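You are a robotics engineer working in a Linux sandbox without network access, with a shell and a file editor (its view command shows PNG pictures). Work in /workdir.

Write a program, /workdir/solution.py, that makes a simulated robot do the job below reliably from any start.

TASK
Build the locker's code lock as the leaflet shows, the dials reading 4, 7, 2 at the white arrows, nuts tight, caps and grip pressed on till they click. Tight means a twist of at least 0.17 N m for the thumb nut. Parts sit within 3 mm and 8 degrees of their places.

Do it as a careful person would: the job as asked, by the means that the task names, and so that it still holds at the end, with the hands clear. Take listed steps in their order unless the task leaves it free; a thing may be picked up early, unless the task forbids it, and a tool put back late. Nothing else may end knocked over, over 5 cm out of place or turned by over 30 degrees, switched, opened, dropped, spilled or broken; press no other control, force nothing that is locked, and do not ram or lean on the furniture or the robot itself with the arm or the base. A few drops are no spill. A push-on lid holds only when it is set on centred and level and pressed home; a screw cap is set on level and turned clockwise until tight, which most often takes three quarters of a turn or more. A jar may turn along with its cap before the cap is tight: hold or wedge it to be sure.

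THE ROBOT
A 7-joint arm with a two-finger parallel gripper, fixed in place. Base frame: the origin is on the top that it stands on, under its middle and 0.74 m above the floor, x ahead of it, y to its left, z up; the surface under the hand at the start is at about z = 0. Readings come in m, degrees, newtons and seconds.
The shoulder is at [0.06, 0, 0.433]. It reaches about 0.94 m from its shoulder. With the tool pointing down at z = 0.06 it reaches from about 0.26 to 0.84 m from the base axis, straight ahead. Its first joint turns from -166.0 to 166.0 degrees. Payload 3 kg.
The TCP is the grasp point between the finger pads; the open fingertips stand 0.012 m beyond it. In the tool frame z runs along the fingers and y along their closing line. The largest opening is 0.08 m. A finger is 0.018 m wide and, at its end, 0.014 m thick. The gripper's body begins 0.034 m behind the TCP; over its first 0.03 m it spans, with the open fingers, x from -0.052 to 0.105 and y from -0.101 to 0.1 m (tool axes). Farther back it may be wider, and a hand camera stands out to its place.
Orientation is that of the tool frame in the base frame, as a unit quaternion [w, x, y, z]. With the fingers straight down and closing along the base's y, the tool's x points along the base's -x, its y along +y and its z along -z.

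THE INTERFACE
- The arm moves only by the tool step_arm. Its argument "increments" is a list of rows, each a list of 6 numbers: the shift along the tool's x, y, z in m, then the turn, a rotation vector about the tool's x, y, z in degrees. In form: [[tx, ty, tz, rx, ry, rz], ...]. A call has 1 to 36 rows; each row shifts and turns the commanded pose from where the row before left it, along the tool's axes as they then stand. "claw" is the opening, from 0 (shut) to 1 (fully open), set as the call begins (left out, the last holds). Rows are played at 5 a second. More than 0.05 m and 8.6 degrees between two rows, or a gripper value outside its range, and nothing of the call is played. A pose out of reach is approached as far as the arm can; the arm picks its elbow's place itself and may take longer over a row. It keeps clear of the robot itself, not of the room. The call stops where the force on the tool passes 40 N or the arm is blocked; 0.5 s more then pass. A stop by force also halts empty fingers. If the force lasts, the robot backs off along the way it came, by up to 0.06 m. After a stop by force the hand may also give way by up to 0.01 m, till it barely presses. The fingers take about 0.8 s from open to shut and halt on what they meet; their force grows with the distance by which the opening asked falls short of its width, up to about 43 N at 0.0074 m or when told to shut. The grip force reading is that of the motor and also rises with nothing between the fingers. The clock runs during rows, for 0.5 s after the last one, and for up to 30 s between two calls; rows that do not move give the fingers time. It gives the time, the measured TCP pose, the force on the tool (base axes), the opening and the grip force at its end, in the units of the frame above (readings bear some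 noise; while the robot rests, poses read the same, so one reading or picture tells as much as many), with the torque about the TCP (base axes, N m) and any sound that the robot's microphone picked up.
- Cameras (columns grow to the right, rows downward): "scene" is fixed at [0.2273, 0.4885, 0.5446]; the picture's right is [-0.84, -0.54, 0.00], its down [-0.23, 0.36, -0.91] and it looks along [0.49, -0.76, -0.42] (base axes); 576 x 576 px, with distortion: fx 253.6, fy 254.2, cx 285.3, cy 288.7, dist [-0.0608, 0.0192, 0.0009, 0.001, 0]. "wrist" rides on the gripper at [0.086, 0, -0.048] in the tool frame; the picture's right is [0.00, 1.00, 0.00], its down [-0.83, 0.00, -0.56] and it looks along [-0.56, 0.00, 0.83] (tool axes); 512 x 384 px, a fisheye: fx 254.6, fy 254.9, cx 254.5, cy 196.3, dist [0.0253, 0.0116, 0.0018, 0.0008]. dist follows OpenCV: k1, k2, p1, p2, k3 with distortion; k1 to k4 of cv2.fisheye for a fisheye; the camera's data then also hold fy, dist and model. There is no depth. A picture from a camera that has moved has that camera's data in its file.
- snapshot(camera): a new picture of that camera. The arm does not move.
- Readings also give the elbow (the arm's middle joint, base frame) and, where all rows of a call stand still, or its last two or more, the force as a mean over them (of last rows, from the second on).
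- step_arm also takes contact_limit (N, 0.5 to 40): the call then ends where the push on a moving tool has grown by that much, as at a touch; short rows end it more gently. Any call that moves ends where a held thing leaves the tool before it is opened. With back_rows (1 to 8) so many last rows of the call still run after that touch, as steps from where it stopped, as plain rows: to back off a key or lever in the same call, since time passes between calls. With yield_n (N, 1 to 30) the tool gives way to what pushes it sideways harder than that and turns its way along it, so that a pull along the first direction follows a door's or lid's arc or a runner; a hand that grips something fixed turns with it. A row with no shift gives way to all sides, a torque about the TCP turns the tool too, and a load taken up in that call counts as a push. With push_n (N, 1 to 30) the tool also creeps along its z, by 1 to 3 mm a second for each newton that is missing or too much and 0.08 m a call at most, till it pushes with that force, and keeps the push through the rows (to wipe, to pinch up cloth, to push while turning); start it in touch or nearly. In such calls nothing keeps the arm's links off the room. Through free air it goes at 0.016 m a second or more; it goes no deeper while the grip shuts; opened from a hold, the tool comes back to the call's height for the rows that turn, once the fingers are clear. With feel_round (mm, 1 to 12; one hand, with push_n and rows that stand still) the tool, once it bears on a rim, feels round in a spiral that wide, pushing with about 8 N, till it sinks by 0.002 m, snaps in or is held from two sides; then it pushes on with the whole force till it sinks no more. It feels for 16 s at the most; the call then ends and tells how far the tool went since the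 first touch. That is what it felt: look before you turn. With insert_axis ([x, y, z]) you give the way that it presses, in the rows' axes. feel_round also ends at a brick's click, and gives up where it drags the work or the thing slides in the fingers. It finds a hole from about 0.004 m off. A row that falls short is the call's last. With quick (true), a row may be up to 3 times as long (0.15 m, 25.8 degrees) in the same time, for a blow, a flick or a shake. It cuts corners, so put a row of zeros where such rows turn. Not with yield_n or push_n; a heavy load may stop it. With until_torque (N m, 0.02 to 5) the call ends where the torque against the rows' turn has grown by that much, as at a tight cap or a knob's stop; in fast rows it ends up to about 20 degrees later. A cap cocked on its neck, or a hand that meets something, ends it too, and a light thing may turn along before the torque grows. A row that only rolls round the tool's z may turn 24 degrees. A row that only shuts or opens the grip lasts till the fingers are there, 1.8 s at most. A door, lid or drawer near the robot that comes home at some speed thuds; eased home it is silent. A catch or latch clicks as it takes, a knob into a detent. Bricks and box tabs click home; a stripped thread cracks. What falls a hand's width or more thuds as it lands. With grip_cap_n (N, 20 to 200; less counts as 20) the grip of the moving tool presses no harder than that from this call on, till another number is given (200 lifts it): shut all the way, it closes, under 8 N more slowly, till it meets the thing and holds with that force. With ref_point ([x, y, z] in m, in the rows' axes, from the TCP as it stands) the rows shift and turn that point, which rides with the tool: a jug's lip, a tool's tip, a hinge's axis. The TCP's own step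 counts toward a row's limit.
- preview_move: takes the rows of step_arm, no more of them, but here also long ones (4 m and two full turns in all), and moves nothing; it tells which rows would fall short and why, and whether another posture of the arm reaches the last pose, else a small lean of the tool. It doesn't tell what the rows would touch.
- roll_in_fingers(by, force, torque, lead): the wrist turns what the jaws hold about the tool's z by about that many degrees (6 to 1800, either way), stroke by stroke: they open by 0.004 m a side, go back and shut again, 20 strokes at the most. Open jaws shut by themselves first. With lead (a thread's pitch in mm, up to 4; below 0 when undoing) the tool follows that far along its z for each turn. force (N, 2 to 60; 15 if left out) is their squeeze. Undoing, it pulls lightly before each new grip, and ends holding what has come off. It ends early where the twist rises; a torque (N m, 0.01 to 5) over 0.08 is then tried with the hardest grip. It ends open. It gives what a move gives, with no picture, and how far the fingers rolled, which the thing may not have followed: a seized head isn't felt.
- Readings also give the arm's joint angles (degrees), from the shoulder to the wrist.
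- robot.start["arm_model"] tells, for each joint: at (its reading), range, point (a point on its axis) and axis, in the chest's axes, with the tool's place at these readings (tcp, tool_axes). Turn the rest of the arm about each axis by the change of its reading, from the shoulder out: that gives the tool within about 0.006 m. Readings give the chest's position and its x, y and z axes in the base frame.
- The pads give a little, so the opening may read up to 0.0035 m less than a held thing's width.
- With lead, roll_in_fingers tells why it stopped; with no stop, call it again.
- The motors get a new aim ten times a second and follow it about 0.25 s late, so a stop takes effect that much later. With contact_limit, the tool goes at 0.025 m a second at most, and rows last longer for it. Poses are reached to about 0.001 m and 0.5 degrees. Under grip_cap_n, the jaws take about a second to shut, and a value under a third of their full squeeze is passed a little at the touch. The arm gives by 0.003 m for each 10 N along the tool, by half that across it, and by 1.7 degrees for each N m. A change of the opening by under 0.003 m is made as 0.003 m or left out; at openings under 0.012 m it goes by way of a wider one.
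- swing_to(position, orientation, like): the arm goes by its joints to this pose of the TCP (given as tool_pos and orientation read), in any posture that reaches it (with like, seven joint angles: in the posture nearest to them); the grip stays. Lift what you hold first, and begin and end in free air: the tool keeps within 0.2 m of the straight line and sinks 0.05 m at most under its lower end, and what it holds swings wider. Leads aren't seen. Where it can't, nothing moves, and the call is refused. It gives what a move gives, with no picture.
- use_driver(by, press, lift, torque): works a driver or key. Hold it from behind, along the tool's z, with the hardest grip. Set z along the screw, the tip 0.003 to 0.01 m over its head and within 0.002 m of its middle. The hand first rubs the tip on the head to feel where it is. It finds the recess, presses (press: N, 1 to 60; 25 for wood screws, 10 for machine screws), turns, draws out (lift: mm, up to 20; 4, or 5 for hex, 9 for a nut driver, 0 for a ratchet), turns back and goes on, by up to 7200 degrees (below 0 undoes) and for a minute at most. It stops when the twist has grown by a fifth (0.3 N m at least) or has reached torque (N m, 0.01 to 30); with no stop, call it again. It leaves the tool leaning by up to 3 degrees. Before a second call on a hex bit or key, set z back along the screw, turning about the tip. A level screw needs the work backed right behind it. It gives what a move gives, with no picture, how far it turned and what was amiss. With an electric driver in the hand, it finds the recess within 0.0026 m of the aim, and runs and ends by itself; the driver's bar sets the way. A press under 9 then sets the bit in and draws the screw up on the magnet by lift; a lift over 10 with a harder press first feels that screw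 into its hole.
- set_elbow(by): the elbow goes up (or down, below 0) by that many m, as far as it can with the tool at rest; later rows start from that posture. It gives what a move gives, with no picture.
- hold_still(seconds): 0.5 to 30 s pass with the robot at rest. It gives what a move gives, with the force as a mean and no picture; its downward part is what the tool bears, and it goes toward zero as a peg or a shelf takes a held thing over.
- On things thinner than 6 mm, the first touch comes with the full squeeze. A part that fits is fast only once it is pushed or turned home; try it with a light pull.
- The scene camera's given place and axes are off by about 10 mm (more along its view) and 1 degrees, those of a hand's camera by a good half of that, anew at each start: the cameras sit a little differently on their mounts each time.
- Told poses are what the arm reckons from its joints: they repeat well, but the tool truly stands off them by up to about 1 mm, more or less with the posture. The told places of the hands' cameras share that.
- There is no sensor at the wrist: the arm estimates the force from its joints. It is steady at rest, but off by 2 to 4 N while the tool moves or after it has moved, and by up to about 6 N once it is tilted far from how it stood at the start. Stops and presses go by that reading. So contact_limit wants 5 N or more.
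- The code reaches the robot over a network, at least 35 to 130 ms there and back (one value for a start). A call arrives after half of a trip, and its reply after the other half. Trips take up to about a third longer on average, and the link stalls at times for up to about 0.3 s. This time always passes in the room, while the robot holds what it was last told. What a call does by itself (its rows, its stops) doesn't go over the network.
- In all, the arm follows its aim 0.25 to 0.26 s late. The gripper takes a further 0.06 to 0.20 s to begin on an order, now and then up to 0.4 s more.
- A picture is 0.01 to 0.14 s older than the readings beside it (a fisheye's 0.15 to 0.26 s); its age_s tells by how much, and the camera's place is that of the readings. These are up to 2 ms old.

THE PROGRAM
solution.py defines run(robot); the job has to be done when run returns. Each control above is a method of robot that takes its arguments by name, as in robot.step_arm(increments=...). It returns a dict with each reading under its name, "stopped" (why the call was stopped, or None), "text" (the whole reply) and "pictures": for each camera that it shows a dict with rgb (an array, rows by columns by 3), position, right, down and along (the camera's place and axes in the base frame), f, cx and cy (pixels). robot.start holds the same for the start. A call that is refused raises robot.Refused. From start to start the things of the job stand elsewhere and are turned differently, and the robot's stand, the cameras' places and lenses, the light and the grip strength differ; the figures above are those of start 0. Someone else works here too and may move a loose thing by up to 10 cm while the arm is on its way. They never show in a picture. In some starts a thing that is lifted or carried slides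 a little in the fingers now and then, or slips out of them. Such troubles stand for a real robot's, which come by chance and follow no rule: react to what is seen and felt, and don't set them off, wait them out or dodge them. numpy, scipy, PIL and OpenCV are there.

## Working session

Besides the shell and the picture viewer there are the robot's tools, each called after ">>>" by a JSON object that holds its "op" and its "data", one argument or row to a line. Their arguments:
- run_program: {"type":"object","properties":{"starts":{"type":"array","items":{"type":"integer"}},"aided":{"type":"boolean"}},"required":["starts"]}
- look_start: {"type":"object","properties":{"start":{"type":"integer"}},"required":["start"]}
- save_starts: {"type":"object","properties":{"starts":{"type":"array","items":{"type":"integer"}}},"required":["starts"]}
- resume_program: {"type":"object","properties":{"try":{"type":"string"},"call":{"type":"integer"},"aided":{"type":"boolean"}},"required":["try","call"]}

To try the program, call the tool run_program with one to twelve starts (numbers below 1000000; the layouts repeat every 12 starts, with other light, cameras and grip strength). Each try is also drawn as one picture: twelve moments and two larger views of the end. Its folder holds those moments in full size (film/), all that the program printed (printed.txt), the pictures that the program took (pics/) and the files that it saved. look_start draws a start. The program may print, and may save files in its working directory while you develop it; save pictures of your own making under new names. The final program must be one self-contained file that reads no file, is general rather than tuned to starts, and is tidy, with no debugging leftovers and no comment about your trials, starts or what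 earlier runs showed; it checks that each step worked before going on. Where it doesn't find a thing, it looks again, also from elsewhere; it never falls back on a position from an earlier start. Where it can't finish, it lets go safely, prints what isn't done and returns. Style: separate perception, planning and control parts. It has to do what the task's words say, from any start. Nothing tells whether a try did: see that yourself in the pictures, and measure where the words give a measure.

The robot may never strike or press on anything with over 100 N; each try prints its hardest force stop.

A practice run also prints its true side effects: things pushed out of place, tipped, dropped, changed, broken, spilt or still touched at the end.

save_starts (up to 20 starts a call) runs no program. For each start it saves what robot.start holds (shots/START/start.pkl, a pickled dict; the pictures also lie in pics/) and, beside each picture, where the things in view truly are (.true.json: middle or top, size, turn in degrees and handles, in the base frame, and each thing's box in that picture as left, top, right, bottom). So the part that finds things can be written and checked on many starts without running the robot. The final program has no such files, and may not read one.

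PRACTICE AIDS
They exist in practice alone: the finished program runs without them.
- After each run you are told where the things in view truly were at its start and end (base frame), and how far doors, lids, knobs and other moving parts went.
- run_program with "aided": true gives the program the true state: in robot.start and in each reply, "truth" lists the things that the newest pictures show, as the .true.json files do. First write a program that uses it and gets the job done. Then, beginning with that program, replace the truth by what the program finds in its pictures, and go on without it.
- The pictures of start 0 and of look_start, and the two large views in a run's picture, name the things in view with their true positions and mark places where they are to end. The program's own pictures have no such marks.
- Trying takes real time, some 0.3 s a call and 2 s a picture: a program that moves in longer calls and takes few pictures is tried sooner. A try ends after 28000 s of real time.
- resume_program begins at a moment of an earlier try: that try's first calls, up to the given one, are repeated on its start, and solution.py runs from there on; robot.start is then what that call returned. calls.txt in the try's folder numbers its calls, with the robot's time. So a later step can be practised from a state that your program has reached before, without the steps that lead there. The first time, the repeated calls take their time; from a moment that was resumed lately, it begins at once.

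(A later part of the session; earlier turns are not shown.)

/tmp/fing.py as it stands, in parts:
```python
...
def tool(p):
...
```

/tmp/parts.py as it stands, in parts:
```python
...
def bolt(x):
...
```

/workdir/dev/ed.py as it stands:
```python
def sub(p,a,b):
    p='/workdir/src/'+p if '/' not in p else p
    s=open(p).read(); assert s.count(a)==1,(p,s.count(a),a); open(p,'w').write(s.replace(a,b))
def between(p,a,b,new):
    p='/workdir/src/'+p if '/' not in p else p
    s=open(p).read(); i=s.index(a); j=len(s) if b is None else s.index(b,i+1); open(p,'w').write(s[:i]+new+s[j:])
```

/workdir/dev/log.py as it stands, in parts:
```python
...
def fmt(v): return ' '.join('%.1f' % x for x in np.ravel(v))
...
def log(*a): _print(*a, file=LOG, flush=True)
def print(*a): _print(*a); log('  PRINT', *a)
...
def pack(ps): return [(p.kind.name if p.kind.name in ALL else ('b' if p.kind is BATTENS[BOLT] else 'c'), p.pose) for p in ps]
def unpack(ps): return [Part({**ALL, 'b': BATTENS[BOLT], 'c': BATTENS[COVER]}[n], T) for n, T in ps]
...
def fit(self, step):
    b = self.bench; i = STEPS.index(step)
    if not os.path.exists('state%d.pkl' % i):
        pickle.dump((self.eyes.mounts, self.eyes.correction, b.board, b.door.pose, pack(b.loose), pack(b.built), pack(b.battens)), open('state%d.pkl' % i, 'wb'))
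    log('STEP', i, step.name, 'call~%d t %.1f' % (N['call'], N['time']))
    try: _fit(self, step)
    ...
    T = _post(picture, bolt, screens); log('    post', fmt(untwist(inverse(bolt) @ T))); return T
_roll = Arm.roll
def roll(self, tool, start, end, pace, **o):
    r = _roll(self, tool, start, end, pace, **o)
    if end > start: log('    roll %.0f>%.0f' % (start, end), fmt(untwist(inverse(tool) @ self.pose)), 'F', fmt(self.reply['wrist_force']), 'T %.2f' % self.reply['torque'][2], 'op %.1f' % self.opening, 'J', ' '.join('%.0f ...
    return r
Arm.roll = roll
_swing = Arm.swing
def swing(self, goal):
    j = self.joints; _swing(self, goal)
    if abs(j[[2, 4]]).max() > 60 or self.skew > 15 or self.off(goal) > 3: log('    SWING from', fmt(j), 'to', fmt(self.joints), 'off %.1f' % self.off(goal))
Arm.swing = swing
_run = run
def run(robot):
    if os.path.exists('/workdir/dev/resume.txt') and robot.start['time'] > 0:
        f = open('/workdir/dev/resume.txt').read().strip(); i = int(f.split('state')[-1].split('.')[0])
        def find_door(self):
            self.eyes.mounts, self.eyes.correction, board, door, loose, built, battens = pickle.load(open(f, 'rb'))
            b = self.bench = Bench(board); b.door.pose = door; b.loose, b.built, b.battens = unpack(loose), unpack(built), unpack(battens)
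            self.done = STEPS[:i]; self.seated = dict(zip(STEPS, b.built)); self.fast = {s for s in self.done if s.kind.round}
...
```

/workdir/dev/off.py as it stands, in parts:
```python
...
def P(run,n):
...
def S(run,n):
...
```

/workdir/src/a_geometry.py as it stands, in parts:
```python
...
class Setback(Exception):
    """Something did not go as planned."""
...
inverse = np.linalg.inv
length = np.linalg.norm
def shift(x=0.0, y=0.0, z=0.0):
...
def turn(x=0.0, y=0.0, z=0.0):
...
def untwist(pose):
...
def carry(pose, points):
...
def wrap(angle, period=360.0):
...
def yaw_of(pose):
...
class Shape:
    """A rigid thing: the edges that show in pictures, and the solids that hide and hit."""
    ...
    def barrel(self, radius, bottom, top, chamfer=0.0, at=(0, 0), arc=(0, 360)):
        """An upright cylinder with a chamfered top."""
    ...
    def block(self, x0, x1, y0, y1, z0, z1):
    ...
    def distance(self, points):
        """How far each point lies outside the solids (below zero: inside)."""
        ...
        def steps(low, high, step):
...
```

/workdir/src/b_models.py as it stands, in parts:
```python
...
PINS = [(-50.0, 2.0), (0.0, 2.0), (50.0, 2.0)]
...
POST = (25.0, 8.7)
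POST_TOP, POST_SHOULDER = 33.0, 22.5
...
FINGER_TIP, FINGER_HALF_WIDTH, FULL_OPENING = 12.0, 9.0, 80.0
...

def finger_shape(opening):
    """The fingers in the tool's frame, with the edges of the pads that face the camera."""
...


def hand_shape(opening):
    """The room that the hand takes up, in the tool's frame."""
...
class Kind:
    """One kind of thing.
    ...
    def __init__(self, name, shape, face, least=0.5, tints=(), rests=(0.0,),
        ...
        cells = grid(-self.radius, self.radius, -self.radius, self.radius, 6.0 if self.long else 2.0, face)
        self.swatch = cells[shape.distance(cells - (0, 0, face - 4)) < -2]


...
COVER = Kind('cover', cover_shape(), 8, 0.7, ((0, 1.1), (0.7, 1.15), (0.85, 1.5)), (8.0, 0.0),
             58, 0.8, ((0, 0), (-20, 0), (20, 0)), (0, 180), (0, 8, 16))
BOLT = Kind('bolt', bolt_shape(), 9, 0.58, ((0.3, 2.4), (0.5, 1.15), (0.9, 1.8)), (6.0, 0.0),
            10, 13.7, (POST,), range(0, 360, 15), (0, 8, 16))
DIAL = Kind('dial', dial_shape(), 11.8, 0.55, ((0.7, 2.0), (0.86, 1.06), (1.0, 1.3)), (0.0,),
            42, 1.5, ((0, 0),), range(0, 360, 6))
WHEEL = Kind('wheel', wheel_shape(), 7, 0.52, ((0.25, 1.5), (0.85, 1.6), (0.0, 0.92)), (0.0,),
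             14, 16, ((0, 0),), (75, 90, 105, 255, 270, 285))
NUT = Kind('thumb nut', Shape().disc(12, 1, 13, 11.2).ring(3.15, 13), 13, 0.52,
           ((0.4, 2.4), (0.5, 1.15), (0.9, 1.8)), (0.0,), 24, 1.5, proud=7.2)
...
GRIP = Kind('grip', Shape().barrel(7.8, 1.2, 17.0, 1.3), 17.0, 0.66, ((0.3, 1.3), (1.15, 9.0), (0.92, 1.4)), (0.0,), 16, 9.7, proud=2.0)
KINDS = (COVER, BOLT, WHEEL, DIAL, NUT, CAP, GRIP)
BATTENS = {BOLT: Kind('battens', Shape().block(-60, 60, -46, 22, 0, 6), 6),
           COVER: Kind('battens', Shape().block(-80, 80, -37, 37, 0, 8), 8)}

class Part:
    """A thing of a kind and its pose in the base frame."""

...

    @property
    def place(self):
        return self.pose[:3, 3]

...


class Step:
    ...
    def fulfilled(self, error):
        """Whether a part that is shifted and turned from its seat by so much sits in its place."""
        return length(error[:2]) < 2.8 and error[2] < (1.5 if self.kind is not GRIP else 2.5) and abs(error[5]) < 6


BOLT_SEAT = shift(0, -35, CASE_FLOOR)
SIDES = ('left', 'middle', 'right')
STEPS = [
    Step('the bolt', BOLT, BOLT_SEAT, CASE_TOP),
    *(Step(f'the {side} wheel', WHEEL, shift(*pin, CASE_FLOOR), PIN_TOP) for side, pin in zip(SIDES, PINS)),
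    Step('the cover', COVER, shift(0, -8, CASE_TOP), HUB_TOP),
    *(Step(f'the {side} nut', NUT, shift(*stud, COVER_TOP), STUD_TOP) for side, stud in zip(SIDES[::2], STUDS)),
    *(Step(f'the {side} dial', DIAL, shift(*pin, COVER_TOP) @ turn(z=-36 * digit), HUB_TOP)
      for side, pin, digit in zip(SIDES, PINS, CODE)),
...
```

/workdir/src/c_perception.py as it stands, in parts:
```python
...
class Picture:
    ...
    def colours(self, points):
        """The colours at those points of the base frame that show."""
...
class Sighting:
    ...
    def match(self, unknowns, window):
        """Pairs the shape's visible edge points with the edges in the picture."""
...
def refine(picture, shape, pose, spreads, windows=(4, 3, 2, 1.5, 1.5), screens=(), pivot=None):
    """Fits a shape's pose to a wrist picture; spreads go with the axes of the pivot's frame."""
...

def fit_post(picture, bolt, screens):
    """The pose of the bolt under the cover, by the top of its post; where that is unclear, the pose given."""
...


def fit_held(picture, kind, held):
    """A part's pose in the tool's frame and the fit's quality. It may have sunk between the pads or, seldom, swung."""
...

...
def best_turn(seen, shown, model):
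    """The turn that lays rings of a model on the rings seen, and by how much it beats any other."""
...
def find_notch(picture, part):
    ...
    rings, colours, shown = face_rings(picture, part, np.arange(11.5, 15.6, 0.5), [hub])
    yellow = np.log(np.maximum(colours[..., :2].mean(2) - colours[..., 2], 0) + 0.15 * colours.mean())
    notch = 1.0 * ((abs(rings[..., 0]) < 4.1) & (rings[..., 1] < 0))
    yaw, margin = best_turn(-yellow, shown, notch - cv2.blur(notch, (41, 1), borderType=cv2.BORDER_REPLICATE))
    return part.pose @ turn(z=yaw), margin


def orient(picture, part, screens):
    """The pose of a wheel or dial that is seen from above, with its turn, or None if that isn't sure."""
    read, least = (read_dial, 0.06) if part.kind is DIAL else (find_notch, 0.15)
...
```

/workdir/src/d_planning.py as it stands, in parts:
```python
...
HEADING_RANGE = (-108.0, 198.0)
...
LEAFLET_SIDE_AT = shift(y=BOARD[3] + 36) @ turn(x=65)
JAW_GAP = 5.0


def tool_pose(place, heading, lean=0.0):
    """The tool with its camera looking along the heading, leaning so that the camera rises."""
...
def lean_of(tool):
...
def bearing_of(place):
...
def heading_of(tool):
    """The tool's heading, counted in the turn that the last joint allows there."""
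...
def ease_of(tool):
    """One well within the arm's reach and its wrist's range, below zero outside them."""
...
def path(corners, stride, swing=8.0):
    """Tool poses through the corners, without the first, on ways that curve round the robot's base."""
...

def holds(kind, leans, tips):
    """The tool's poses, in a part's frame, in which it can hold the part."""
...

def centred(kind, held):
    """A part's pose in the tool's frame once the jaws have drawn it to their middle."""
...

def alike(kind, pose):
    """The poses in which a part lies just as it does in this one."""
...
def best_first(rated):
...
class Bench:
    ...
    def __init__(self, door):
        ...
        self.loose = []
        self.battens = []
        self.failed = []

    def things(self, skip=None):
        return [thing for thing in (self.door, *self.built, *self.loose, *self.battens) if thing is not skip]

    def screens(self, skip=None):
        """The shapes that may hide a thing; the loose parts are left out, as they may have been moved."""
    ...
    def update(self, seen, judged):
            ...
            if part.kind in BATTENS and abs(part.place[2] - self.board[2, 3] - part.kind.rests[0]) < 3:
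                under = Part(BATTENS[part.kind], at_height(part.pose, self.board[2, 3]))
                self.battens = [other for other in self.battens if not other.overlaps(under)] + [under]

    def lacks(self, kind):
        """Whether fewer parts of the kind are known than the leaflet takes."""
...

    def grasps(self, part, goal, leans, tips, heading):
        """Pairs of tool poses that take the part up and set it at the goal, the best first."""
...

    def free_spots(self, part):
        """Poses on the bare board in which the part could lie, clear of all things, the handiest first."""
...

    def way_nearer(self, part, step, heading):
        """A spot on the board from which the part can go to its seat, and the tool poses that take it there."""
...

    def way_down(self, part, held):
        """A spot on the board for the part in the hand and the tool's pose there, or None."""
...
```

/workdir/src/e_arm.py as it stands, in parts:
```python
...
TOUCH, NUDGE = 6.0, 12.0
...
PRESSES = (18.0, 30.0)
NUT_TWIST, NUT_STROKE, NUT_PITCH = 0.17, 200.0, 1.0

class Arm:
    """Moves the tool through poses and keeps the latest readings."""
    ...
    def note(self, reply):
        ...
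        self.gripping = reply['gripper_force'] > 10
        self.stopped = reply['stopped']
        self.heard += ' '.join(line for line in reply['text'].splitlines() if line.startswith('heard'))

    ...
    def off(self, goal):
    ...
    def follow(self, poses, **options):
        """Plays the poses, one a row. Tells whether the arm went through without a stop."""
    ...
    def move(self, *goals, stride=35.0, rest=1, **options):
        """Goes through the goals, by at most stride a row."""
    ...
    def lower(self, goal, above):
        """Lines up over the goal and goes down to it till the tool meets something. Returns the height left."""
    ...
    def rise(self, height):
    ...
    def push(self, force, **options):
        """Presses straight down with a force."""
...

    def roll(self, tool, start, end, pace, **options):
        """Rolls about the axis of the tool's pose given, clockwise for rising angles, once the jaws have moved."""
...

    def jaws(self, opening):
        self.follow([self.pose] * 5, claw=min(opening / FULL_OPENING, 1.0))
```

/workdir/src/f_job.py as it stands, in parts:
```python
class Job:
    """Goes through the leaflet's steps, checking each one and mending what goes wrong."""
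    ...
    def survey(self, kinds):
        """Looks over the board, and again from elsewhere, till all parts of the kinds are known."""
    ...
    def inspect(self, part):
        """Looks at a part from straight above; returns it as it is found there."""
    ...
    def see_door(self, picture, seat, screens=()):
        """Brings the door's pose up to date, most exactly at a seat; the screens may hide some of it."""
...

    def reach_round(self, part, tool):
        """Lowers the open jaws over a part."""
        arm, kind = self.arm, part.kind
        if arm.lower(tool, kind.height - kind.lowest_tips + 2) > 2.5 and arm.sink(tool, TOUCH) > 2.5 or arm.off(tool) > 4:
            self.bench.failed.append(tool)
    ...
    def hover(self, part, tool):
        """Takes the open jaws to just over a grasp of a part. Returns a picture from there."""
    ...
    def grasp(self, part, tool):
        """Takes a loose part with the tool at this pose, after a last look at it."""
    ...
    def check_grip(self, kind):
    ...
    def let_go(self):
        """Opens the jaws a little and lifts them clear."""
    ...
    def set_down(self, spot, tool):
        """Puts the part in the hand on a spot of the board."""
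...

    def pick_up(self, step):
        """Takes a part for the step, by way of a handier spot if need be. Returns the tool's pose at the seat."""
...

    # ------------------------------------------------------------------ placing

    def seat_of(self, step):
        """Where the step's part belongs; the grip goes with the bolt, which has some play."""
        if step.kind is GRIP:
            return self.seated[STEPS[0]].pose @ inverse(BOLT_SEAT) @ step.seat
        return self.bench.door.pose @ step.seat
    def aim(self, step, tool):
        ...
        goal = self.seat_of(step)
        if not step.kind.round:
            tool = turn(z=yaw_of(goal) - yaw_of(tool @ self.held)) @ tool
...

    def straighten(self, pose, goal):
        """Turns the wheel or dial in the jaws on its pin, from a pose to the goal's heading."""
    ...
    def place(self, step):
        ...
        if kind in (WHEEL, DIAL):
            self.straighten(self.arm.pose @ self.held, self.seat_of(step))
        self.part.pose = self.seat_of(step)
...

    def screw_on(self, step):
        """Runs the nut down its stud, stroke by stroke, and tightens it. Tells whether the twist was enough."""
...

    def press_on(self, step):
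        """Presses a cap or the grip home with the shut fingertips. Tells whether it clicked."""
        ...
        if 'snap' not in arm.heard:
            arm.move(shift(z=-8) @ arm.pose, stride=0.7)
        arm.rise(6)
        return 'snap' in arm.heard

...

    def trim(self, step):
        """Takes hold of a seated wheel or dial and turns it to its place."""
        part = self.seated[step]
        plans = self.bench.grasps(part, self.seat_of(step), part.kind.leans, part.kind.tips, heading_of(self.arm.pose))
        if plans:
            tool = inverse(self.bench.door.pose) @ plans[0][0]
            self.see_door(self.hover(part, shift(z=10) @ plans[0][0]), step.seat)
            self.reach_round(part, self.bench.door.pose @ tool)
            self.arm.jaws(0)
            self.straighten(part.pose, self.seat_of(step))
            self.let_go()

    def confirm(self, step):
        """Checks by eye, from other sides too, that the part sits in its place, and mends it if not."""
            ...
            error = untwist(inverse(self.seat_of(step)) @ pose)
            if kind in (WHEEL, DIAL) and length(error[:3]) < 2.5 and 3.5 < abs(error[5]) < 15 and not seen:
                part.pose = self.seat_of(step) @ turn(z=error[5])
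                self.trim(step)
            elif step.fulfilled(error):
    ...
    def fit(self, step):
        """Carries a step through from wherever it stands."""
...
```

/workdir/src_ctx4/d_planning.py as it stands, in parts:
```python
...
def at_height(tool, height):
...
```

```bash
cd /workdir && for r in 023 026 028; do OMP_NUM_THREADS=1 python3 dev/boltfit.py $r; done; awk '/STEP 0/,/STEP 1/' runs/028_start44/log.txt | cut -c1-160;  awk '/STEP 5/,/STEP 6/' runs/028_start43/log.txt | cut -c1-160 | head -30; grep -h 'gone' runs/028_start43/log.txt | cut -c1-400
```

```text
023_start28 1 before [-1.4  0.3  0.5] now [-0.2 -0.4  0.2] q0.84 finger [ -0.3 -13.9] sinks [1.5]
023_start28 2 before [-1.4  0.3  0.5] now [-0.6 -0.4  0.6] q0.88 finger [ -0.9 -13.8] sinks [2.2]
023_start28 3 before [-1.4  0.3  0.5] now [-0.9  0.8  0.7] q0.76 finger [ -1.2 -12. ] sinks [32.1, 2.5]
023_start30 1 before [-0.1  0.4 -0.4] now [-0.1 -0.7 -0.3] q0.88 finger [  0.  -13.9] sinks [11.8, 11.8]
023_start30 1 before [-0.1  0.4 -0.4] now [-0.1 -0.4  0.3] q0.86 finger [ -0.2 -14.1] sinks [1.8]
023_start30 2 before [-0.1  0.4 -0.4] now [-0.3 -0.3  0.3] q0.84 finger [ -0.5 -13.7] sinks [1.5]
023_start30 3 before [-0.1  0.4 -0.4] now [-0.9  0.8  0.5] q0.70 finger [ -1.1 -12.1] sinks [1.9]
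023_start31 1 before [1.1 0.6 0.8] now [ 1.1  0.9 -0. ] q0.74 finger [  1.1 -12.5] sinks [44.3, 43.3]
023_start32 1 before [0.3 0.2 0.4] now [ 0.1 -1.   0.1] q0.83 finger [  0.  -14.5] sinks [10.0, 9.8]
023_start32 2 before [0.3 0.2 0.4] now [-0.2 -1.2  0.4] q0.80 finger [ -0.4 -14.6] sinks [24.4, 1.8]
023_start32 3 before [0.3 0.2 0.4] now [-0.7 -1.   0.8] q0.84 finger [ -1.  -13.8] sinks [9.4, 9.3]
023_start35 1 before [0.2 0.1 0.2] now [ 0.2 -0.8 -0.3] q0.85 finger [  0.4 -13.9] sinks [44.0, 44.0]
023_start35 2 before [0.2 0.1 0.2] now [ 0.1 -0.7  0.1] q0.82 finger [  0.1 -14.1] sinks [7.8, 1.4]
023_start35 3 before [0.2 0.1 0.2] now [-0.2  0.4 -0. ] q0.74 finger [ -0.2 -13. ] sinks [2.3]
023_start37 1 before [-0.2  0.6 -1.5] now [ 0.9 -0.7 -1.2] q0.90 finger [  1.4 -13.1] sinks [9.8, 9.8]
023_start37 2 before [-0.2  0.6 -1.5] now [ 0.5 -0.7 -1.2] q0.90 finger [  1.  -14.1] sinks [1.6]
023_start37 3 before [-0.2  0.6 -1.5] now [ 0.4 -0.8 -1.3] q0.85 finger [  0.9 -15.3] sinks [1.9]
026_start28 1 before [-0.   0.  -0.2] now [ 0.2 -0.6 -0.7] q0.87 finger [  0.5 -13.4] sinks [1.5]
026_start28 2 before [-0.   0.  -0.2] now [-0.  -0.6 -0.5] q0.84 finger [  0.2 -14. ] sinks [42.3, 2.0]
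026_start28 3 before [-0.   0.  -0.2] now [-0.4  0.3 -0.5] q0.76 finger [ -0.2 -13.5] sinks [44.5, 44.5]
026_start32 1 before [-0.5  1.6  0.6] now [0.5 0.4 0.5] q0.81 finger [  0.3 -13.5] sinks [27.2, 1.5]
026_start32 2 before [-0.5  1.6  0.6] now [0.4 0.3 0.7] q0.81 finger [  0.1 -13.1] sinks [1.4]
026_start32 3 before [-0.5  1.6  0.6] now [-0.2  0.2  1. ] q0.80 finger [ -0.6 -12.3] sinks [1.9]
028_start40 1 before [-0.1  0.8  0.4] now [-0.1 -0.1  0.4] q0.90 finger [ -0.2 -13.8] sinks [24.8, 1.7]
028_start40 2 before [-0.1  0.8  0.4] now [-0.2 -0.1  0.4] q0.83 finger [ -0.3 -13.5] sinks [1.5]
028_start40 3 before [-0.1  0.8  0.4] now [-0.9  0.9  0.5] q0.75 finger [ -1.1 -12. ] sinks [2.2]
028_start43 1 before [ 0.1  0.1 -0.4] now [ 0.1  0.8 -0.6] q0.75 finger [  0.3 -12.1] sinks [2.2]
028_start43 2 before [ 0.1  0.1 -0.4] now [-0.   0.9 -0.7] q0.69 finger [  0.3 -12.5] sinks [2.1]
028_start43 3 before [ 0.1  0.1 -0.4] now [-0.8  0.9 -0.6] q0.68 finger [ -0.6 -13. ] sinks [43.6, 2.1]
028_start44 1 before [0.6 1.  2.3] now [0.2 0.1 1.7] q0.81 finger [ -0.4 -14.7] sinks [1.9]
028_start44 2 before [0.6 1.  2.3] now [ 0.1 -0.   1.9] q0.80 finger [ -0.7 -13.5] sinks [1.9]
028_start44 3 before [0.6 1.  2.3] now [-0.4  0.1  2.2] q0.85 finger [ -1.3 -11.4] sinks [42.9, 42.9]
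028_start44 3 before [0.6 1.  2.3] now [-0.4  0.1  2.2] q0.84 finger [ -1.4 -11.4] sinks [42.9, 43.5]
028_start44 3 before [0.6 1.  2.3] now [-0.4  0.1  2.1] q0.84 finger [ -1.4 -11.5] sinks [29.6, 9.3]
028_start44 3 before [0.6 1.  2.3] now [-0.2  0.1  2. ] q0.84 finger [ -1.  -11.6] sinks [16.8, 9.0]
028_start44 3 before [0.6 1.  2.3] now [0.  0.2 1.6] q0.83 finger [ -0.7 -11.9] sinks [36.8, 1.5]
028_start45 1 before [ 0.3  0.5 -0.1] now [ 0.4 -0.5 -0.6] q0.87 finger [  0.7 -13.4] sinks [2.2]
028_start45 2 before [ 0.3  0.5 -0.1] now [-0.2 -0.4 -0.6] q0.83 finger [  0.1 -13.8] sinks [9.6, 9.6]
028_start45 3 before [ 0.3  0.5 -0.1] now [-0.4  0.7 -0.4] q0.68 finger [ -0.2 -13.1] sinks [1.8]
STEP 0 the bolt call~35 t 69.4
  pic 11 inspect c38 J 6 54 -3 86 6 25 -183
  pic 12 grasp c40 J 6 70 -4 66 6 29 -184
    fit fit_standing 0.1 -0.2 -0.4 0.0 -0.0 0.1 q 0.67
    fit fit_standing 0.1 -0.1 -0.4 0.0 -0.0 0.1 q 0.67
    fit fit_standing 0.2 -0.3 5.4 0.0 -0.0 0.2 q 0.69
    sink 6.0 err -0.1 -0.0 0.2 F -0.2 2.6 -0.5 
  pic 13 aim c46 J 32 37 -8 139 7 -11 -164
    held 18.3 -8.7 34.4 change 0.2 -0.0 0.0 0.0 0.2 0.3 q 0.63
    see_door 0.2 -0.1 0.0 -0.0 0.0 -0.0 q 0.86
    sink 6.0 err -0.4 0.1 8.2 F -0.2 2.6 0.4 stop
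    sink 12.0 err -0.4 0.2 8.0 F -0.3 1.6 1.3 stop
    sink 6.0 err 0.4 -0.4 7.8 F -2.0 2.1 0.5 stop
    sink 6.0 err 0.1 1.0 8.1 F 0.8 2.6 -3.9 stop
    sink 6.0 err -0.1 -1.2 7.9 F -0.2 3.3 -0.5 stop
    sink 6.0 err 0.1 0.3 7.9 F -0.6 1.9 -2.4 stop
    sink 6.0 err -0.1 0.4 7.6 F -0.1 3.2 -0.9 stop
    sink 6.0 err -0.0 0.2 7.9 F -0.6 1.7 1.5 stop
    !! t132 stopped in row 12: it sank and bears again, or is held from two sides; the commanded pose is now the measured one [] op 9.4 at 529.6 176.4 56.0
    push 12.0 {'feel_round': 4} -0.2 -1.3 -7.5 F 0.4 3.5 1.0
  pic 14 see_seated c68 J 42 23 -15 150 2 -6 -158
    see_door -0.1 -0.0 0.1 -0.0 0.0 -0.0 q 0.88
    fit see_seated 0.6 1.0 -0.2 0.0 -0.0 2.3 q 0.65
STEP 1 the left wheel call~68 t 138.5
STEP 5 the left nut call~182 t 368.9
  pic 41 survey c184 J 16 20 2 128 -1 32 -159
  pic 42 survey c188 J 10 59 0 59 -0 62 -68
  pic 43 survey c192 J 39 -11 0 173 0 19 -159
    gone [] new ['thumb nut(-314 70 0)']
  pic 44 inspect c196 J 85 26 -19 157 -24 8 -27
  SETBACK the thumb nut lies where it cannot be taken
  PRINT the left nut: the thumb nut lies where it cannot be taken
STEP 5 the left nut call~197 t 429.3
  pic 45 inspect c199 J 85 26 -19 157 -24 9 -27
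  SETBACK the thumb nut lies where it cannot be taken
  PRINT the left nut: the thumb nut lies where it cannot be taken
STEP 5 the left nut call~200 t 447.4
  pic 46 inspect c202 J 84 26 -18 157 -23 9 -27
  SETBACK the thumb nut lies where it cannot be taken
  PRINT the left nut: the thumb nut lies where it cannot be taken
STEP 5 the left nut call~203 t 465.0
  pic 47 inspect c205 J 85 25 -19 157 -24 9 -27
  SETBACK the thumb nut lies where it cannot be taken
  PRINT the left nut: the thumb nut lies where it cannot be taken
STEP 5 the left nut call~206 t 482.8
  pic 48 inspect c208 J 85 26 -19 157 -24 9 -27
  SETBACK the thumb nut lies where it cannot be taken
  PRINT the left nut: the thumb nut lies where it cannot be taken
STEP 5 the left nut call~209 t 501.3
  pic 49 inspect c211 J 84 26 -18 157 -24 9 -27
  SETBACK the thumb nut lies where it cannot be taken
  PRINT the left nut: the thumb nut lies where it cannot be taken
STEP 5 the left nut call~212 t 520.6
  pic 50 inspect c214 J 84 26 -18 157 -24 9 -27
    gone [] new ['cover(260 153 8)', 'dial(191 59 -0)', 'dial(260 59 0)', 'dial(330 59 -0)', 'cap(190 -15 0)', 'cap(310 -15 0)', 'cap(250 -15 0)']
    gone [] new ['wheel(-190 -40 -0)', 'bolt(-315 122 6)', 'wheel(-191 100 -0)', 'wheel(-190 29 -0)', 'grip(-270 -30 -0)', 'thumb nut(-334 40 0)', 'thumb nut(-269 40 -0)']
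    gone ['thumb nut(-270 40 0)'] new []
    gone [] new ['thumb nut(-314 70 0)']
```

```bash
cd /workdir && awk '/STEP 3/,/STEP 4/' runs/028_start44/log.txt | cut -c1-130 | tail -52;  awk '/STEP 8/,/STEP 9/' runs/028_start44/log.txt | cut -c1-130 | head -45
```

```text
    orient -0.0 -0.0 -0.0 -0.0 -0.0 99.0
  pic 31 grasp c190 J -5 48 6 106 -10 26 -170
    fit fit_standing -0.0 0.1 -0.8 -0.0 0.0 -0.0 q 0.72
    sink 6.0 err 0.1 -0.4 -0.6 F -0.6 3.9 1.4 
  pic 32 aim c197 J 33 28 -11 139 22 14 -76
    held -0.2 0.1 27.5 change -0.0 -0.0 -0.1 0.0 -0.0 0.0 q 0.61
    see_door -0.2 -0.5 0.1 0.0 0.0 0.0 q 0.84
    sink 6.0 err 0.3 0.1 29.6 F 0.5 1.5 -1.4 stop
    sink 12.0 err 0.4 0.8 9.3 F 0.7 2.8 2.1 stop
    sink 6.0 err -0.0 0.6 9.2 F 0.6 5.9 0.5 stop
    sink 6.0 err 0.4 0.5 10.0 F 0.3 5.9 -0.2 stop
    sink 6.0 err 0.2 0.3 9.3 F 0.3 5.9 1.1 stop
    sink 6.0 err 0.3 -0.2 8.8 F 2.2 6.7 -3.1 stop
    sink 6.0 err -0.5 -1.5 9.4 F 0.0 3.1 -0.2 stop
    sink 6.0 err 0.1 0.8 9.8 F 3.2 4.3 -0.8 stop
    sink 6.0 err 0.8 -0.8 8.9 F 1.5 5.6 1.3 stop
    sink 6.0 err -1.3 -0.2 8.7 F -1.1 2.0 0.1 stop
    !! t428 stopped in row 12: it sank and bears again, or is held from two sides; the commanded pose is now the measured one [] o
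    push 12.0 {'feel_round': 4} 0.3 -0.1 -0.6 F 0.0 0.5 -0.1
  pic 33 aim c221 J 30 28 -9 139 17 14 -73
    held -0.2 0.1 27.4 change -0.2 -0.0 -0.2 0.0 -0.1 0.0 q 0.60
    see_door 0.7 1.4 -0.2 0.0 -0.0 0.1 q 0.83
    sink 6.0 err 0.7 0.8 16.8 F 2.3 3.3 -0.4 stop
    sink 12.0 err 0.4 1.1 9.0 F 2.4 2.7 0.5 stop
    sink 6.0 err 0.4 0.9 9.3 F 0.8 5.6 0.9 stop
    sink 6.0 err 0.5 0.8 9.8 F 0.5 0.7 -0.6 stop
    sink 6.0 err 0.1 0.8 9.0 F 0.0 3.5 1.6 stop
    sink 6.0 err 0.6 0.8 8.3 F -0.4 5.5 -3.3 stop
    sink 6.0 err -0.3 -0.4 9.0 F 2.6 4.5 -1.2 stop
    sink 6.0 err 0.5 1.7 9.2 F -0.6 3.7 0.8 stop
    sink 6.0 err 1.2 0.4 8.9 F 1.5 3.9 -0.3 stop
    sink 6.0 err -1.1 0.7 9.0 F 0.9 3.9 -1.3 stop
    push 12.0 {'feel_round': 4} 0.3 -0.1 -0.5 F -0.9 7.0 4.0
  SETBACK the right wheel would not go in
  PRINT the right wheel: the right wheel would not go in
    sink 6.0 err -0.1 0.2 2.0 F 0.8 0.5 0.8 stop
STEP 3 the right wheel call~252 t 494.0
  pic 34 inspect c254 J 8 40 -8 129 -27 -4 -139
    orient -0.0 -0.0 -0.0 -0.0 0.0 8.0
  pic 35 grasp c256 J -14 49 14 106 -24 28 -160
    fit fit_standing -0.4 0.0 -0.8 -0.0 -0.0 -0.0 q 0.73
    sink 6.0 err -0.7 0.5 0.3 F 0.2 1.3 2.5 
  pic 36 aim c263 J 22 27 -3 140 6 13 -65
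    held 0.9 -0.0 28.2 change -0.0 -0.0 -0.1 0.0 0.0 -0.0 q 0.64
    see_door 0.3 0.5 -0.0 0.0 -0.0 0.1 q 0.84
    sink 6.0 err 0.3 1.1 36.8 F 0.2 3.4 -0.5 stop
    sink 12.0 err 0.3 1.0 1.5 F 3.0 5.7 2.8 
  pic 37 see_seated c272 J 45 36 -17 125 -3 30 -45
    see_door 0.2 -0.4 -0.0 -0.0 0.0 -0.1 q 0.87
    fit see_seated -0.1 -0.2 -0.1 0.0 0.0 0.0 q 0.73
    orient -0.1 -0.0 -0.0 0.0 0.0 3.0
STEP 4 the cover call~272 t 533.1
STEP 8 the middle dial call~507 t 1140.6
  pic 65 inspect c509 J 37 25 -11 155 11 16 -18
    orient -0.0 0.0 -0.0 0.0 0.0 -0.0
  pic 66 grasp c511 J 4 39 18 167 25 -27 -13
    fit fit_standing -0.1 -0.4 -0.4 0.0 -0.0 0.0 q 0.60
    sink 6.0 err 0.1 -0.2 0.3 F 0.3 2.1 0.4 
  pic 67 aim c519 J -3 37 15 128 -31 18 -157
    held -0.1 -0.0 13.8 change -0.0 -0.0 -0.1 0.0 -0.1 -1.0 q 0.59
    see_door -0.2 -0.1 0.2 0.0 -0.0 -0.1 q 0.92
    sink 6.0 err 0.7 0.3 14.0 F 0.1 2.9 -1.1 stop
    sink 12.0 err 0.6 1.2 12.8 F 1.2 2.4 -0.1 stop
    sink 6.0 err -0.6 -0.9 14.9 F 1.2 1.7 -1.2 stop
    sink 6.0 err -0.0 0.3 14.6 F -1.0 1.8 -0.7 stop
    sink 6.0 err 0.2 0.3 11.5 F 0.9 1.5 0.8 stop
    sink 12.0 err 1.1 -0.0 11.6 F -2.1 2.0 2.7 stop
    sink 6.0 err -0.0 0.4 11.7 F 1.5 1.7 -0.4 stop
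    sink 6.0 err -0.2 0.4 11.4 F 0.0 2.3 1.2 stop
    sink 6.0 err 0.2 -0.4 12.8 F 1.5 2.7 -2.2 stop
    sink 6.0 err -0.2 0.2 12.2 F -1.1 1.6 0.6 stop
    sink 6.0 err -0.6 -0.5 14.4 F -0.9 2.7 1.4 stop
    sink 6.0 err 0.1 -0.3 12.8 F 0.9 1.6 0.6 stop
    sink 6.0 err 0.3 0.2 13.7 F 0.4 3.5 -0.2 stop
    sink 6.0 err -0.1 0.5 13.8 F 0.8 1.1 -0.5 stop
    !! t1209 stopped in row 12: it sank and bears again, or is held from two sides; the commanded pose is now the measured one [] 
    push 12.0 {'feel_round': 4} 0.2 0.5 -3.5 F 0.7 1.4 0.9
  pic 68 aim c550 J -4 37 17 128 -32 19 -155
    held -0.1 -0.0 13.7 change -0.0 0.0 -0.0 -0.0 -9.6 -0.4 q 0.63
    see_door 0.3 -0.0 -0.0 0.0 -0.0 0.1 q 0.94
    sink 6.0 err 0.4 -0.1 12.6 F -0.6 1.1 1.8 stop
    sink 12.0 err 0.3 -0.1 12.6 F -1.4 2.0 0.0 stop
    sink 6.0 err -0.1 0.4 12.3 F 1.0 1.6 1.4 stop
    sink 6.0 err -0.2 -0.4 11.6 F 0.6 1.5 0.3 stop
    sink 6.0 err 0.1 -0.0 12.5 F -0.7 1.4 -1.8 stop
    sink 6.0 err 0.3 -0.4 12.5 F 0.6 2.6 0.3 stop
    sink 6.0 err -0.1 1.1 12.9 F -0.8 1.9 0.6 stop
    sink 6.0 err -0.2 -0.6 13.2 F -0.7 2.8 -2.2 stop
    !! t1232 stopped in row 3: the force on the tool passed its limit at 40 N (the readings are from after the stop); the commande
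    sink 6.0 err -0.2 0.6 13.1 F 0.3 2.6 0.2 stop
    sink 6.0 err 0.6 -0.0 12.3 F 0.9 2.3 0.8 stop
    !! t1243 stopped in row 12: it sank and bears again, or is held from two sides; the commanded pose is now the measured one [] 
    push 12.0 {'feel_round': 4} -2.1 -0.8 -11.5 F -0.1 3.4 2.4
  pic 69 see_seated c578 J 26 28 -14 150 -29 -14 -151
    see_door 0.0 0.2 -0.0 0.0 -0.0 -0.0 q 0.92
    fit see_seated 0.0 -0.1 0.5 0.0 -0.0 -0.0 q 0.69
    orient -0.0 0.0 0.0 0.0 -0.0 10.0
```

```bash
cd /workdir && cat > /tmp/v.py <<'EOF'
exec(open('/workdir/dev/off.py').read())
import re
for d in sorted(glob.glob('/workdir/runs/02[3568]*')):
    run=d.split('/')[-1]; lines=open(d+'/log.txt').read().splitlines()
    for i,l in enumerate(lines):
        m=re.match(r'  pic (\d+) aim',l)
        if m and lines[i+1].startswith('    held'): break
    else: continue
    if not os.path.exists(d+'/state1.pkl') if 'os' in dir() else False: continue
    try: st=S(run,0); after=S(run,1)
    except Exception: continue
    h=[float(x) for x in lines[i+1].split()[1:4]]; p=P(run,'p'+m[1])
    held=inverse(p.tool)@st[3]; held[:3,3]=h
    pads=p.tool@shift(z=6); g=inverse(pads)@p.tool@held; out=[]
    for spin in (0,-2,2,-4,4):
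        T,q=refine(p,BOLT.shape,pads@turn(z=spin)@g,(.12,.15,.15,.1,.2,1),pivot=pads)
        out.append('%.1f/%.2f'%(wrap(yaw_of(T)-yaw_of(st[3])),q))
    e=untwist(inverse(after[3]@BOLT_SEAT)@after[5][0][1])
    print(run,lines[i+1].split('change')[1],out,'seated',e[[0,1,5]].round(1))
EOF
python3 /tmp/v.py
```

```text
023_start28  0.1 0.2 0.3 -0.1 0.2 0.1 q 0.64 ['0.1/0.62', '0.1/0.63', '0.0/0.62', '3.1/0.29', '-3.0/0.34'] seated [-1.4  0.3  0.5]
023_start30  0.0 -0.1 -0.0 -0.1 0.0 0.5 q 0.77 ['-1.0/0.77', '-0.9/0.76', '-1.0/0.77', '2.2/0.30', '-1.0/0.77'] seated [-0.1  0.4 -0.4]
023_start31  1.3 -0.1 -1.1 -0.0 -0.1 0.2 q 0.77 ['-0.5/0.69', '-0.5/0.69', '-0.6/0.68', '2.0/0.36', '-0.8/0.66'] seated [1.1 0.6 0.8]
023_start32  -0.1 0.0 -0.0 0.0 -0.1 -0.2 q 0.58 ['0.0/0.57', '0.7/0.54', '-0.6/0.41', '2.5/0.39', '-2.5/0.29'] seated [0.3 0.2 0.4]
023_start35  0.1 0.2 0.0 -0.1 0.1 0.0 q 0.79 ['0.1/0.79', '0.1/0.79', '0.0/0.79', '2.7/0.38', '-3.6/0.34'] seated [0.2 0.1 0.2]
023_start37  -0.2 -0.1 -0.2 0.0 -0.0 -0.4 q 0.66 ['0.6/0.68', '0.8/0.63', '-1.3/0.41', '2.4/0.42', '-3.9/0.30'] seated [-0.2  0.6 -1.5]
026_start28  -0.1 0.1 -0.1 -0.0 -0.1 -0.3 q 0.72 ['0.7/0.72', '0.7/0.72', '0.6/0.72', '0.8/0.72', '-3.9/0.38'] seated [-0.   0.  -0.2]
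026_start32  -0.3 -0.0 -0.3 0.0 -0.0 -0.3 q 0.63 ['0.3/0.61', '2.0/0.42', '-0.4/0.57', '3.1/0.33', '-3.8/0.20'] seated [-0.5  1.6  0.6]
028_start40  -0.2 0.0 -0.2 -0.0 -0.2 0.3 q 0.61 ['-0.0/0.61', '0.3/0.62', '-0.1/0.61', '1.7/0.47', '-3.6/0.34'] seated [-0.1  0.8  0.4]
028_start43  -0.2 0.0 -0.2 0.0 -0.5 0.2 q 0.72 ['-0.2/0.73', '-0.1/0.73', '-0.2/0.73', '1.7/0.38', '-0.3/0.73'] seated [ 0.1  0.1 -0.4]
028_start44  0.2 -0.0 0.0 0.0 0.2 0.3 q 0.63 ['-0.2/0.63', '0.4/0.58', '-0.2/0.63', '2.7/0.31', '-2.9/0.34'] seated [0.6 1.  2.3]
028_start45  -0.2 0.1 -0.2 -0.1 -0.2 -0.2 q 0.76 ['0.3/0.74', '0.4/0.74', '0.3/0.74', '1.6/0.49', '-3.4/0.33'] seated [ 0.3  0.5 -0.1]
```

```bash
cd /workdir && cat > /tmp/e.py <<'EOF'
exec(open('/workdir/dev/ed.py').read())
# ---- models
sub('b_models.py',"shape.distance(cells - (0, 0, face - 4)) < -2]","shape.distance(cells - (0, 0, face - 3.5)) < -2]")
between('b_models.py',"BATTENS = {","class Part","""BATTENS = {BOLT: Kind('battens', batten_shape((-55, 0, 55), 6), 6), COVER: Kind('battens', batten_shape((-75, 75), 8), 8)}


""")
sub('b_models.py',"def finger_shape(","""def batten_shape(places, height):
    shape = Shape()
    for x in places:
        shape.block(x - 6.5, x + 6.5, -35, 37, 0, height)
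    return shape


def finger_shape(""")
sub('b_models.py',"""and abs(error[5]) < 6

""","""and abs(error[5]) < 6

    def askew(self, error):
        \"\"\"Whether a part with that error is seated, but should be set straighter for the steps to come.\"\"\"
        if length(error[:3]) > 3.5 or abs(error[5]) > 15:
            return False
        if self.kind is BOLT:
            return error[1] + 0.9 * abs(error[5]) > 2.2
        return self.kind in (WHEEL, DIAL) and abs(error[5]) > 3.5

""")
# ---- perception
between('c_perception.py',"    yellow = np.log(","def orient","""    yellow = np.log(np.maximum(colours[..., :2].mean(2) - colours[..., 2], 0) + 0.15 * colours.mean())
    metal = 1.0 * ((abs(rings[..., 0]) > 4.1) | (rings[..., 1] > 0))
    seen, model = (np.roll(ring, -3, 1) - np.roll(ring, 3, 1) for ring in (yellow, metal))
    yaw, margin = best_turn(seen, shown, model)
    return part.pose @ turn(z=yaw), margin


""")
between('c_perception.py',"def fit_post","def fit_held",'''def fit_bolt(picture, bolt, screens):
    """The pose of the bolt in the open case; where that is unclear, the pose given."""
    pose, quality = refine(picture, BOLT.shape, bolt, (1, 1, 0.05, 0.01, 0.01, 1), screens=screens)
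    return pose if quality > BOLT.least else bolt


def fit_post(picture, bolt, screens):
    """The pose of the bolt under the cover, by the top of its post; where that is unclear, the pose given."""
    post = Shape(0.6).barrel(3.5, POST_SHOULDER, POST_TOP, 1, POST)
    pose, quality = max((refine(picture, post, bolt @ shift(y=slide), (1, 1.5, 0.01, 0.001, 0.001, 0.001), screens=screens)
                         for slide in (-2, 0, 2)), key=lambda fit: fit[1])
    return pose if quality > 0.45 and length(pose[:3, 3] - bolt[:3, 3]) < 4 else bolt


''')
# ---- planning
sub('d_planning.py',"def alike(",'''def facing(wheel, bolt):
    """A wheel's pose, turned a little so that its notch faces the nearest finger of the bolt."""
    x, y, _ = min(carry(inverse(wheel) @ bolt, [(x, 22, 0) for x, _ in PINS]), key=length)
    return wheel @ turn(z=np.clip(np.degrees(np.arctan2(x, -y)), -6, 6))


def alike(''')
sub('d_planning.py',"        self.battens = []\n","        self.battens = {}\n")
sub('d_planning.py',"*self.loose, *self.battens)","*self.loose, *self.battens.values())")
between('d_planning.py',"                under = Part(BATTENS","    def lacks","""                self.battens.setdefault(part.kind, Part(BATTENS[part.kind], at_height(part.pose, self.board[2, 3])))

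""")
between('d_planning.py',"    def grasps(","    def free_spots",'''    def reaches(self, part, pose, holds, lift, heading):
        """For each hold of the part in this pose, the best pose of the tool and its merit, the heading being liked."""
        hand, tops = hand_shape(part.kind.width + 2 * JAW_GAP), self.tops(part)
        for hold in holds:
            tools = [turned @ hold for turned in alike(part.kind, pose)]
            yield max(((self.merit(tool, hand, tops) - abs(heading_of(tool) - heading) / 400, tool)
                       for tool in tools if ease_of(shift(z=lift) @ tool) >= 0),
                      key=lambda pair: pair[0], default=(-np.inf, None))

    def takes(self, part, holds, heading):
        """The ways to take the part up: merit, hold and the tool's pose."""
        return [(merit - lean_of(hold) / 16, hold, tool)
                for hold, (merit, tool) in zip(holds, self.reaches(part, part.pose, holds, 25, heading)) if np.isfinite(merit)]

    def transfer(self, part, takes, goal):
        """The best pair of tool poses that takes the part up in one of these ways and sets it at the goal, or None."""
        ends = self.reaches(part, goal, [hold for _, hold, _ in takes], 35, bearing_of(goal[:3, 3]) + np.mean(HEADING_RANGE))
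        plans = best_first([(start + end, (up, down)) for (start, _, up), (end, down) in zip(takes, ends)])
        return plans[0] if plans else None

    def grasp_for(self, part, step, heading):
        """The best pair of tool poses that takes the part to the step's seat, or None."""
        takes = self.takes(part, holds_of(part.kind, part.kind.leans, part.kind.tips), heading)
        return self.transfer(part, takes, self.door.pose @ step.seat)

''')
between('d_planning.py',"    def way_nearer(","    def way_down",'''    def awkward_takes(self, part, heading):
        """The ways to take a part from far off or from a tight corner: with a leaning tool, or by its upper edge."""
        kind = part.kind
        return (self.takes(part, holds_of(kind, STEEP_LEANS, kind.lowest_tips), heading)
                or self.takes(part, holds_of(kind, STEEP_LEANS, max(kind.lowest_tips, kind.face - 5)), heading))

    def way_aside(self, part, step, heading):
        """A spot on the board from which the part can go to its seat, and the tool poses that take it there; or None."""
        takes, there = self.awkward_takes(part, heading), part.pose
        for spot in self.free_spots(part)[:150] if takes else ():
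            plan = self.transfer(part, takes, spot)
            part.pose = spot
            onward = plan and self.grasp_for(part, step, heading)
            part.pose = there
            if onward:
                return spot, *plan
        return None

    def in_the_way(self, part, heading):
        """The loose neighbour that keeps the hand from the part; the part itself if there is none."""
        others = sorted((other for other in self.loose if other is not part), key=lambda other: length(other.place - part.place))
        for other in () if self.awkward_takes(part, heading) else others[:3]:
            self.loose.remove(other)
            freed = self.awkward_takes(part, heading)
            self.loose.append(other)
            if freed:
                return other
        return part

''')
between('d_planning.py',"def holds(","def centred",'''def holds_of(kind, leans, tips):
    """The tool's poses, in a part's frame, in which it can hold the part."""
    holds = []
    for lean, place, heading in itertools.product(leans, kind.grasp_at, kind.headings or (0,)):
        sine, cosine = np.sin(np.radians(lean)), np.cos(np.radians(lean))
        height = tips + FINGER_TIP * cosine + FINGER_HALF_WIDTH * abs(sine)
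        holds.append(shift(*place) @ turn(z=heading) @ tool_pose((7 * sine, 0, height), 0, lean))
    return holds


''')
sub('d_planning.py',"JAW_GAP = 5.0\n","JAW_GAP = 5.0\nSTEEP_LEANS = (-14, -8, 0, 8, 16, 24, 32, 40)\n")
# ---- arm
sub('e_arm.py',"NUT_TWIST, NUT_STROKE, NUT_PITCH = 0.17, 200.0, 1.0","NUT_TWIST, NUT_STROKE, NUT_STROKES = 0.17, 200.0, 22")
sub('e_arm.py',"        self.stopped = reply['stopped']\n","        self.torque = reply['torque'][2]\n        self.stopped = reply['stopped']\n")
between('e_arm.py',"    def roll(","    def jaws",'''    def roll(self, angle, pace):
        """Rolls about the tool's axis, clockwise for an angle above zero."""
        angles = np.linspace(0, angle, 1 + int(np.ceil(abs(angle) / pace)))[1:]
        if not self.follow([self.pose @ turn(z=reached) for reached in (*angles, angle)]):
            raise Setback(self.stopped)

''')
# ---- job
between('f_job.py',"    def pick_up(","    # ------------------------------------------------------------------ placing",'''    def set_aside(self, part):
        """Shifts a part to a spot from which it can go to its seat."""
        step = next(step for step in STEPS if step.kind is part.kind and step not in self.seated)
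        way = self.bench.way_aside(part, step, heading_of(self.arm.pose))
        if way is None:
            raise Setback(f'the {part.kind.name} lies where it cannot be taken')
        spot, up, down = way
        self.grasp(part, up)
        return self.set_down(spot, down)

    def pick_up(self, step):
        """Takes a part for the step, first shifting it or a neighbour if need be. Returns the tool's pose at the seat."""
        bench, kind = self.bench, step.kind
        self.survey([kind])
        parts = [part for part in bench.loose if part.kind is kind]
        if not parts:
            raise Setback(f'no {kind.name} was found')
        part = min(parts, key=lambda part: length(part.place - bench.door.place))
        for _ in range(3):
            part = self.inspect(part)
            plan = bench.grasp_for(part, step, heading_of(self.arm.pose))
            if plan is not None:
                self.grasp(part, plan[0])
                return plan[1]
            other = bench.in_the_way(part, heading_of(self.arm.pose))
            self.set_aside(part if other is part else self.inspect(other))
        raise Setback(f'there is no way to take the {kind.name} to its seat')

''')
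between('f_job.py',"        if step.kind is GRIP:\n            bolt = self.seated","        if not step.kind.round:",'''        bolt = self.seated.get(STEPS[0])
        if step.kind is GRIP:
            bolt.pose = fit_post(picture, self.bench.door.pose @ BOLT_SEAT, self.bench.screens(bolt) + in_hand)
        goal = self.seat_of(step)
        if step.kind is WHEEL:
            bolt.pose = fit_bolt(picture, bolt.pose, self.bench.screens(bolt) + in_hand)
            goal = facing(goal, bolt.pose)
''')
between('f_job.py',"    def straighten(","    def place(",'''    def straighten(self, step, pose):
        """Turns the part in the jaws from its pose to that of its seat; the bolt is shifted too."""
        seat, start = self.seat_of(step), shift(*pose[:3, 3])
        end = shift(*seat[:2, 3], pose[2, 3]) if step.kind is BOLT else start
        self.arm.move(end @ turn(z=yaw_of(seat) - yaw_of(pose)) @ inverse(start) @ self.arm.pose, rest=3)

''')
sub('f_job.py',"self.straighten(self.arm.pose @ self.held, self.seat_of(step))","self.straighten(step, self.arm.pose @ self.held)")
between('f_job.py',"    def screw_on(","    def press_on(",'''    def try_twist(self, angle):
        """Turns on in small steps. Returns the mean twist while the nut's corners press the jaws apart."""
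        arm, twists = self.arm, []
        for _ in range(10):
            before = arm.opening
            arm.roll(angle / 10, 8)
            if arm.opening > before + 0.05:
                twists.append(arm.torque)
        return np.mean(twists) if len(twists) > 2 else 0.0

    def stroke(self):
        """Turns the nut, then the open jaws back. Returns the twist that the nut stood, or zero while it runs."""
        arm, turned, twisted = self.arm, 0.0, 0.0
        arm.jaws(0)
        self.check_grip(NUT)
        narrowest = arm.opening
        while turned < NUT_STROKE:
            arm.roll(NUT_STROKE / 4, 13)
            turned += NUT_STROKE / 4
            narrowest = min(narrowest, arm.opening)
            if arm.opening > narrowest + 0.35:
                twisted = self.try_twist(40)
                turned += 40
                break
        arm.jaws(NUT.width + 2 * JAW_GAP)
        arm.roll(-turned, 20)
        return twisted

    def screw_on(self, step):
        """Runs the nut down its stud, stroke by stroke, and tightens it. Tells whether the twist was enough."""
        nut = self.seated[step]

        def grasp_pose():
            place = carry(self.seat_of(step), (0, 0, NUT.tips + FINGER_TIP + 1.5))
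            return tool_pose(place, bearing_of(place) + np.mean(HEADING_RANGE))

        self.see_door(self.hover(nut, shift(z=NUT.proud) @ grasp_pose()), step.seat)
        self.reach_round(nut, grasp_pose(), NUT.proud)
        self.arm.roll(-NUT_STROKE / 2, 20)
        for _ in range(NUT_STROKES):
            twisted = self.stroke()
            if twisted > NUT_TWIST + 0.03:
                print(f'{step.name} stands a twist of {twisted:.2f} N m')
                return True
        return False

''')
sub('f_job.py',"""    def reach_round(self, part, tool):
        \"\"\"Lowers the open jaws over a part.\"\"\"
        arm, kind = self.arm, part.kind
        if arm.lower(tool, kind.height - kind.lowest_tips + 2) > 2.5 and""","""    def reach_round(self, part, tool, proud=0.0):
        \"\"\"Lowers the open jaws over a part, which may stand proud of its place.\"\"\"
        arm, kind = self.arm, part.kind
        if arm.lower(tool, kind.height + proud - kind.lowest_tips + 2) > 2.5 and""")
sub('f_job.py',"""            arm.move(shift(z=-8) @ arm.pose, stride=0.7)
        arm.rise(6)""","""            arm.move(shift(z=-8) @ arm.pose, stride=0.7)
        arm.push(TOUCH)
        arm.rise(6)""")
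between('f_job.py',"    def trim(","    def confirm(",'''    def trim(self, step):
        """Takes hold of a seated part and sets it straight."""
        bench, part = self.bench, self.seated[step]
        plan = bench.grasp_for(part, step, heading_of(self.arm.pose))
        if plan is not None:
            tool = inverse(bench.door.pose) @ plan[0]
            self.see_door(self.hover(part, shift(z=10) @ plan[0]), step.seat)
            self.reach_round(part, bench.door.pose @ tool)
            self.arm.jaws(0)
            self.straighten(step, part.pose)
            self.let_go()

''')
sub('f_job.py',"""            if kind in (WHEEL, DIAL) and length(error[:3]) < 2.5 and 3.5 < abs(error[5]) < 15 and not seen:
                part.pose = self.seat_of(step) @ turn(z=error[5])
""","""            if step.askew(error) and not seen:
                part.pose = pose if kind is BOLT else self.seat_of(step) @ turn(z=error[5])
""")
# ---- dev
sub('/workdir/dev/log.py',"pack(b.battens))","pack(b.battens.values()))")
sub('/workdir/dev/log.py',"unpack(built), unpack(battens)","unpack(built), {(BOLT if p.kind is BATTENS[BOLT] else COVER): p for p in unpack(battens)}")
between('/workdir/dev/log.py',"_roll = Arm.roll","_swing = Arm.swing",'''_roll = Arm.roll
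RL = []
def roll(self, angle, pace):
    _roll(self, angle, pace)
    if angle > 0: RL.append('%.1f/%.2f' % (self.opening, self.torque))
    else: log('    rolls', ' '.join(RL), 'at', fmt(self.pose[:3, 3]), 'J', ' '.join('%.0f' % j for j in self.joints)); RL.clear()
Arm.roll = roll
_facing = facing
def facing(wheel, bolt):
    T = _facing(wheel, bolt); log('    facing %.1f' % wrap(yaw_of(T) - yaw_of(wheel))); return T
_trim = Job.trim
def trim(self, step): log('    TRIM'); _trim(self, step)
Job.trim = trim
_aside = Job.set_aside
def set_aside(self, part): log('    ASIDE', part.kind.name); return _aside(self, part)
Job.set_aside = set_aside
''')
EOF
python3 /tmp/e.py && ./build.sh dev/log.py && cat dev/plan.py
```

```text
exec(open('/workdir/dev/off.py').read())
cal=pickle.load(open('/workdir/dev/cal18.pkl','rb'))
for s in sorted(cal):
    door=cal[s][0]; b=Bench(door); t=time.time()
    b.update([Part(k,door@shift(x,y,z)@turn(z=a)) for k,x,y,z,a in LAY],[])
    out=[]
    for step in STEPS:
        part=min([p for p in b.loose if p.kind is step.kind],key=lambda p:length(p.place-door[:3,3]))
        v=b.views(part.place,170 if part.kind.long else 125,(0,8,-8,16,-16,25),0)
        note='' if v else 'NOVIEW'
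        if v:
            eye=carry(v[0],CAMERA_AT); sl=np.degrees(np.arctan2(length(eye[:2]-part.place[:2]),eye[2]-part.place[2]))
            if sl>5: note+='v%.0f'%sl
        plan=b.grasp_for(part,step,0)
        if plan is None:
            w=b.way_nearer(part,step,0)
            note+='FAIL' if w is None else 'stage%.0f(r%.0f h%.0f tip%.0f)'%(lean_of(w[1]),distance_out(part.place),heading_of(w[1])-bearing_of(part.place),np.degrees(np.arcsin(w[1][2,0])))
        elif lean_of(plan[0])>1: note+='lean%.0f'%lean_of(plan[0])
        if note: out.append(step.name[4:]+':'+note)
        b.loose.remove(part); b.built.append(Part(step.kind,door@step.seat))
    print(s%12,'%.0fs'%(time.time()-t),'; '.join(out))
```

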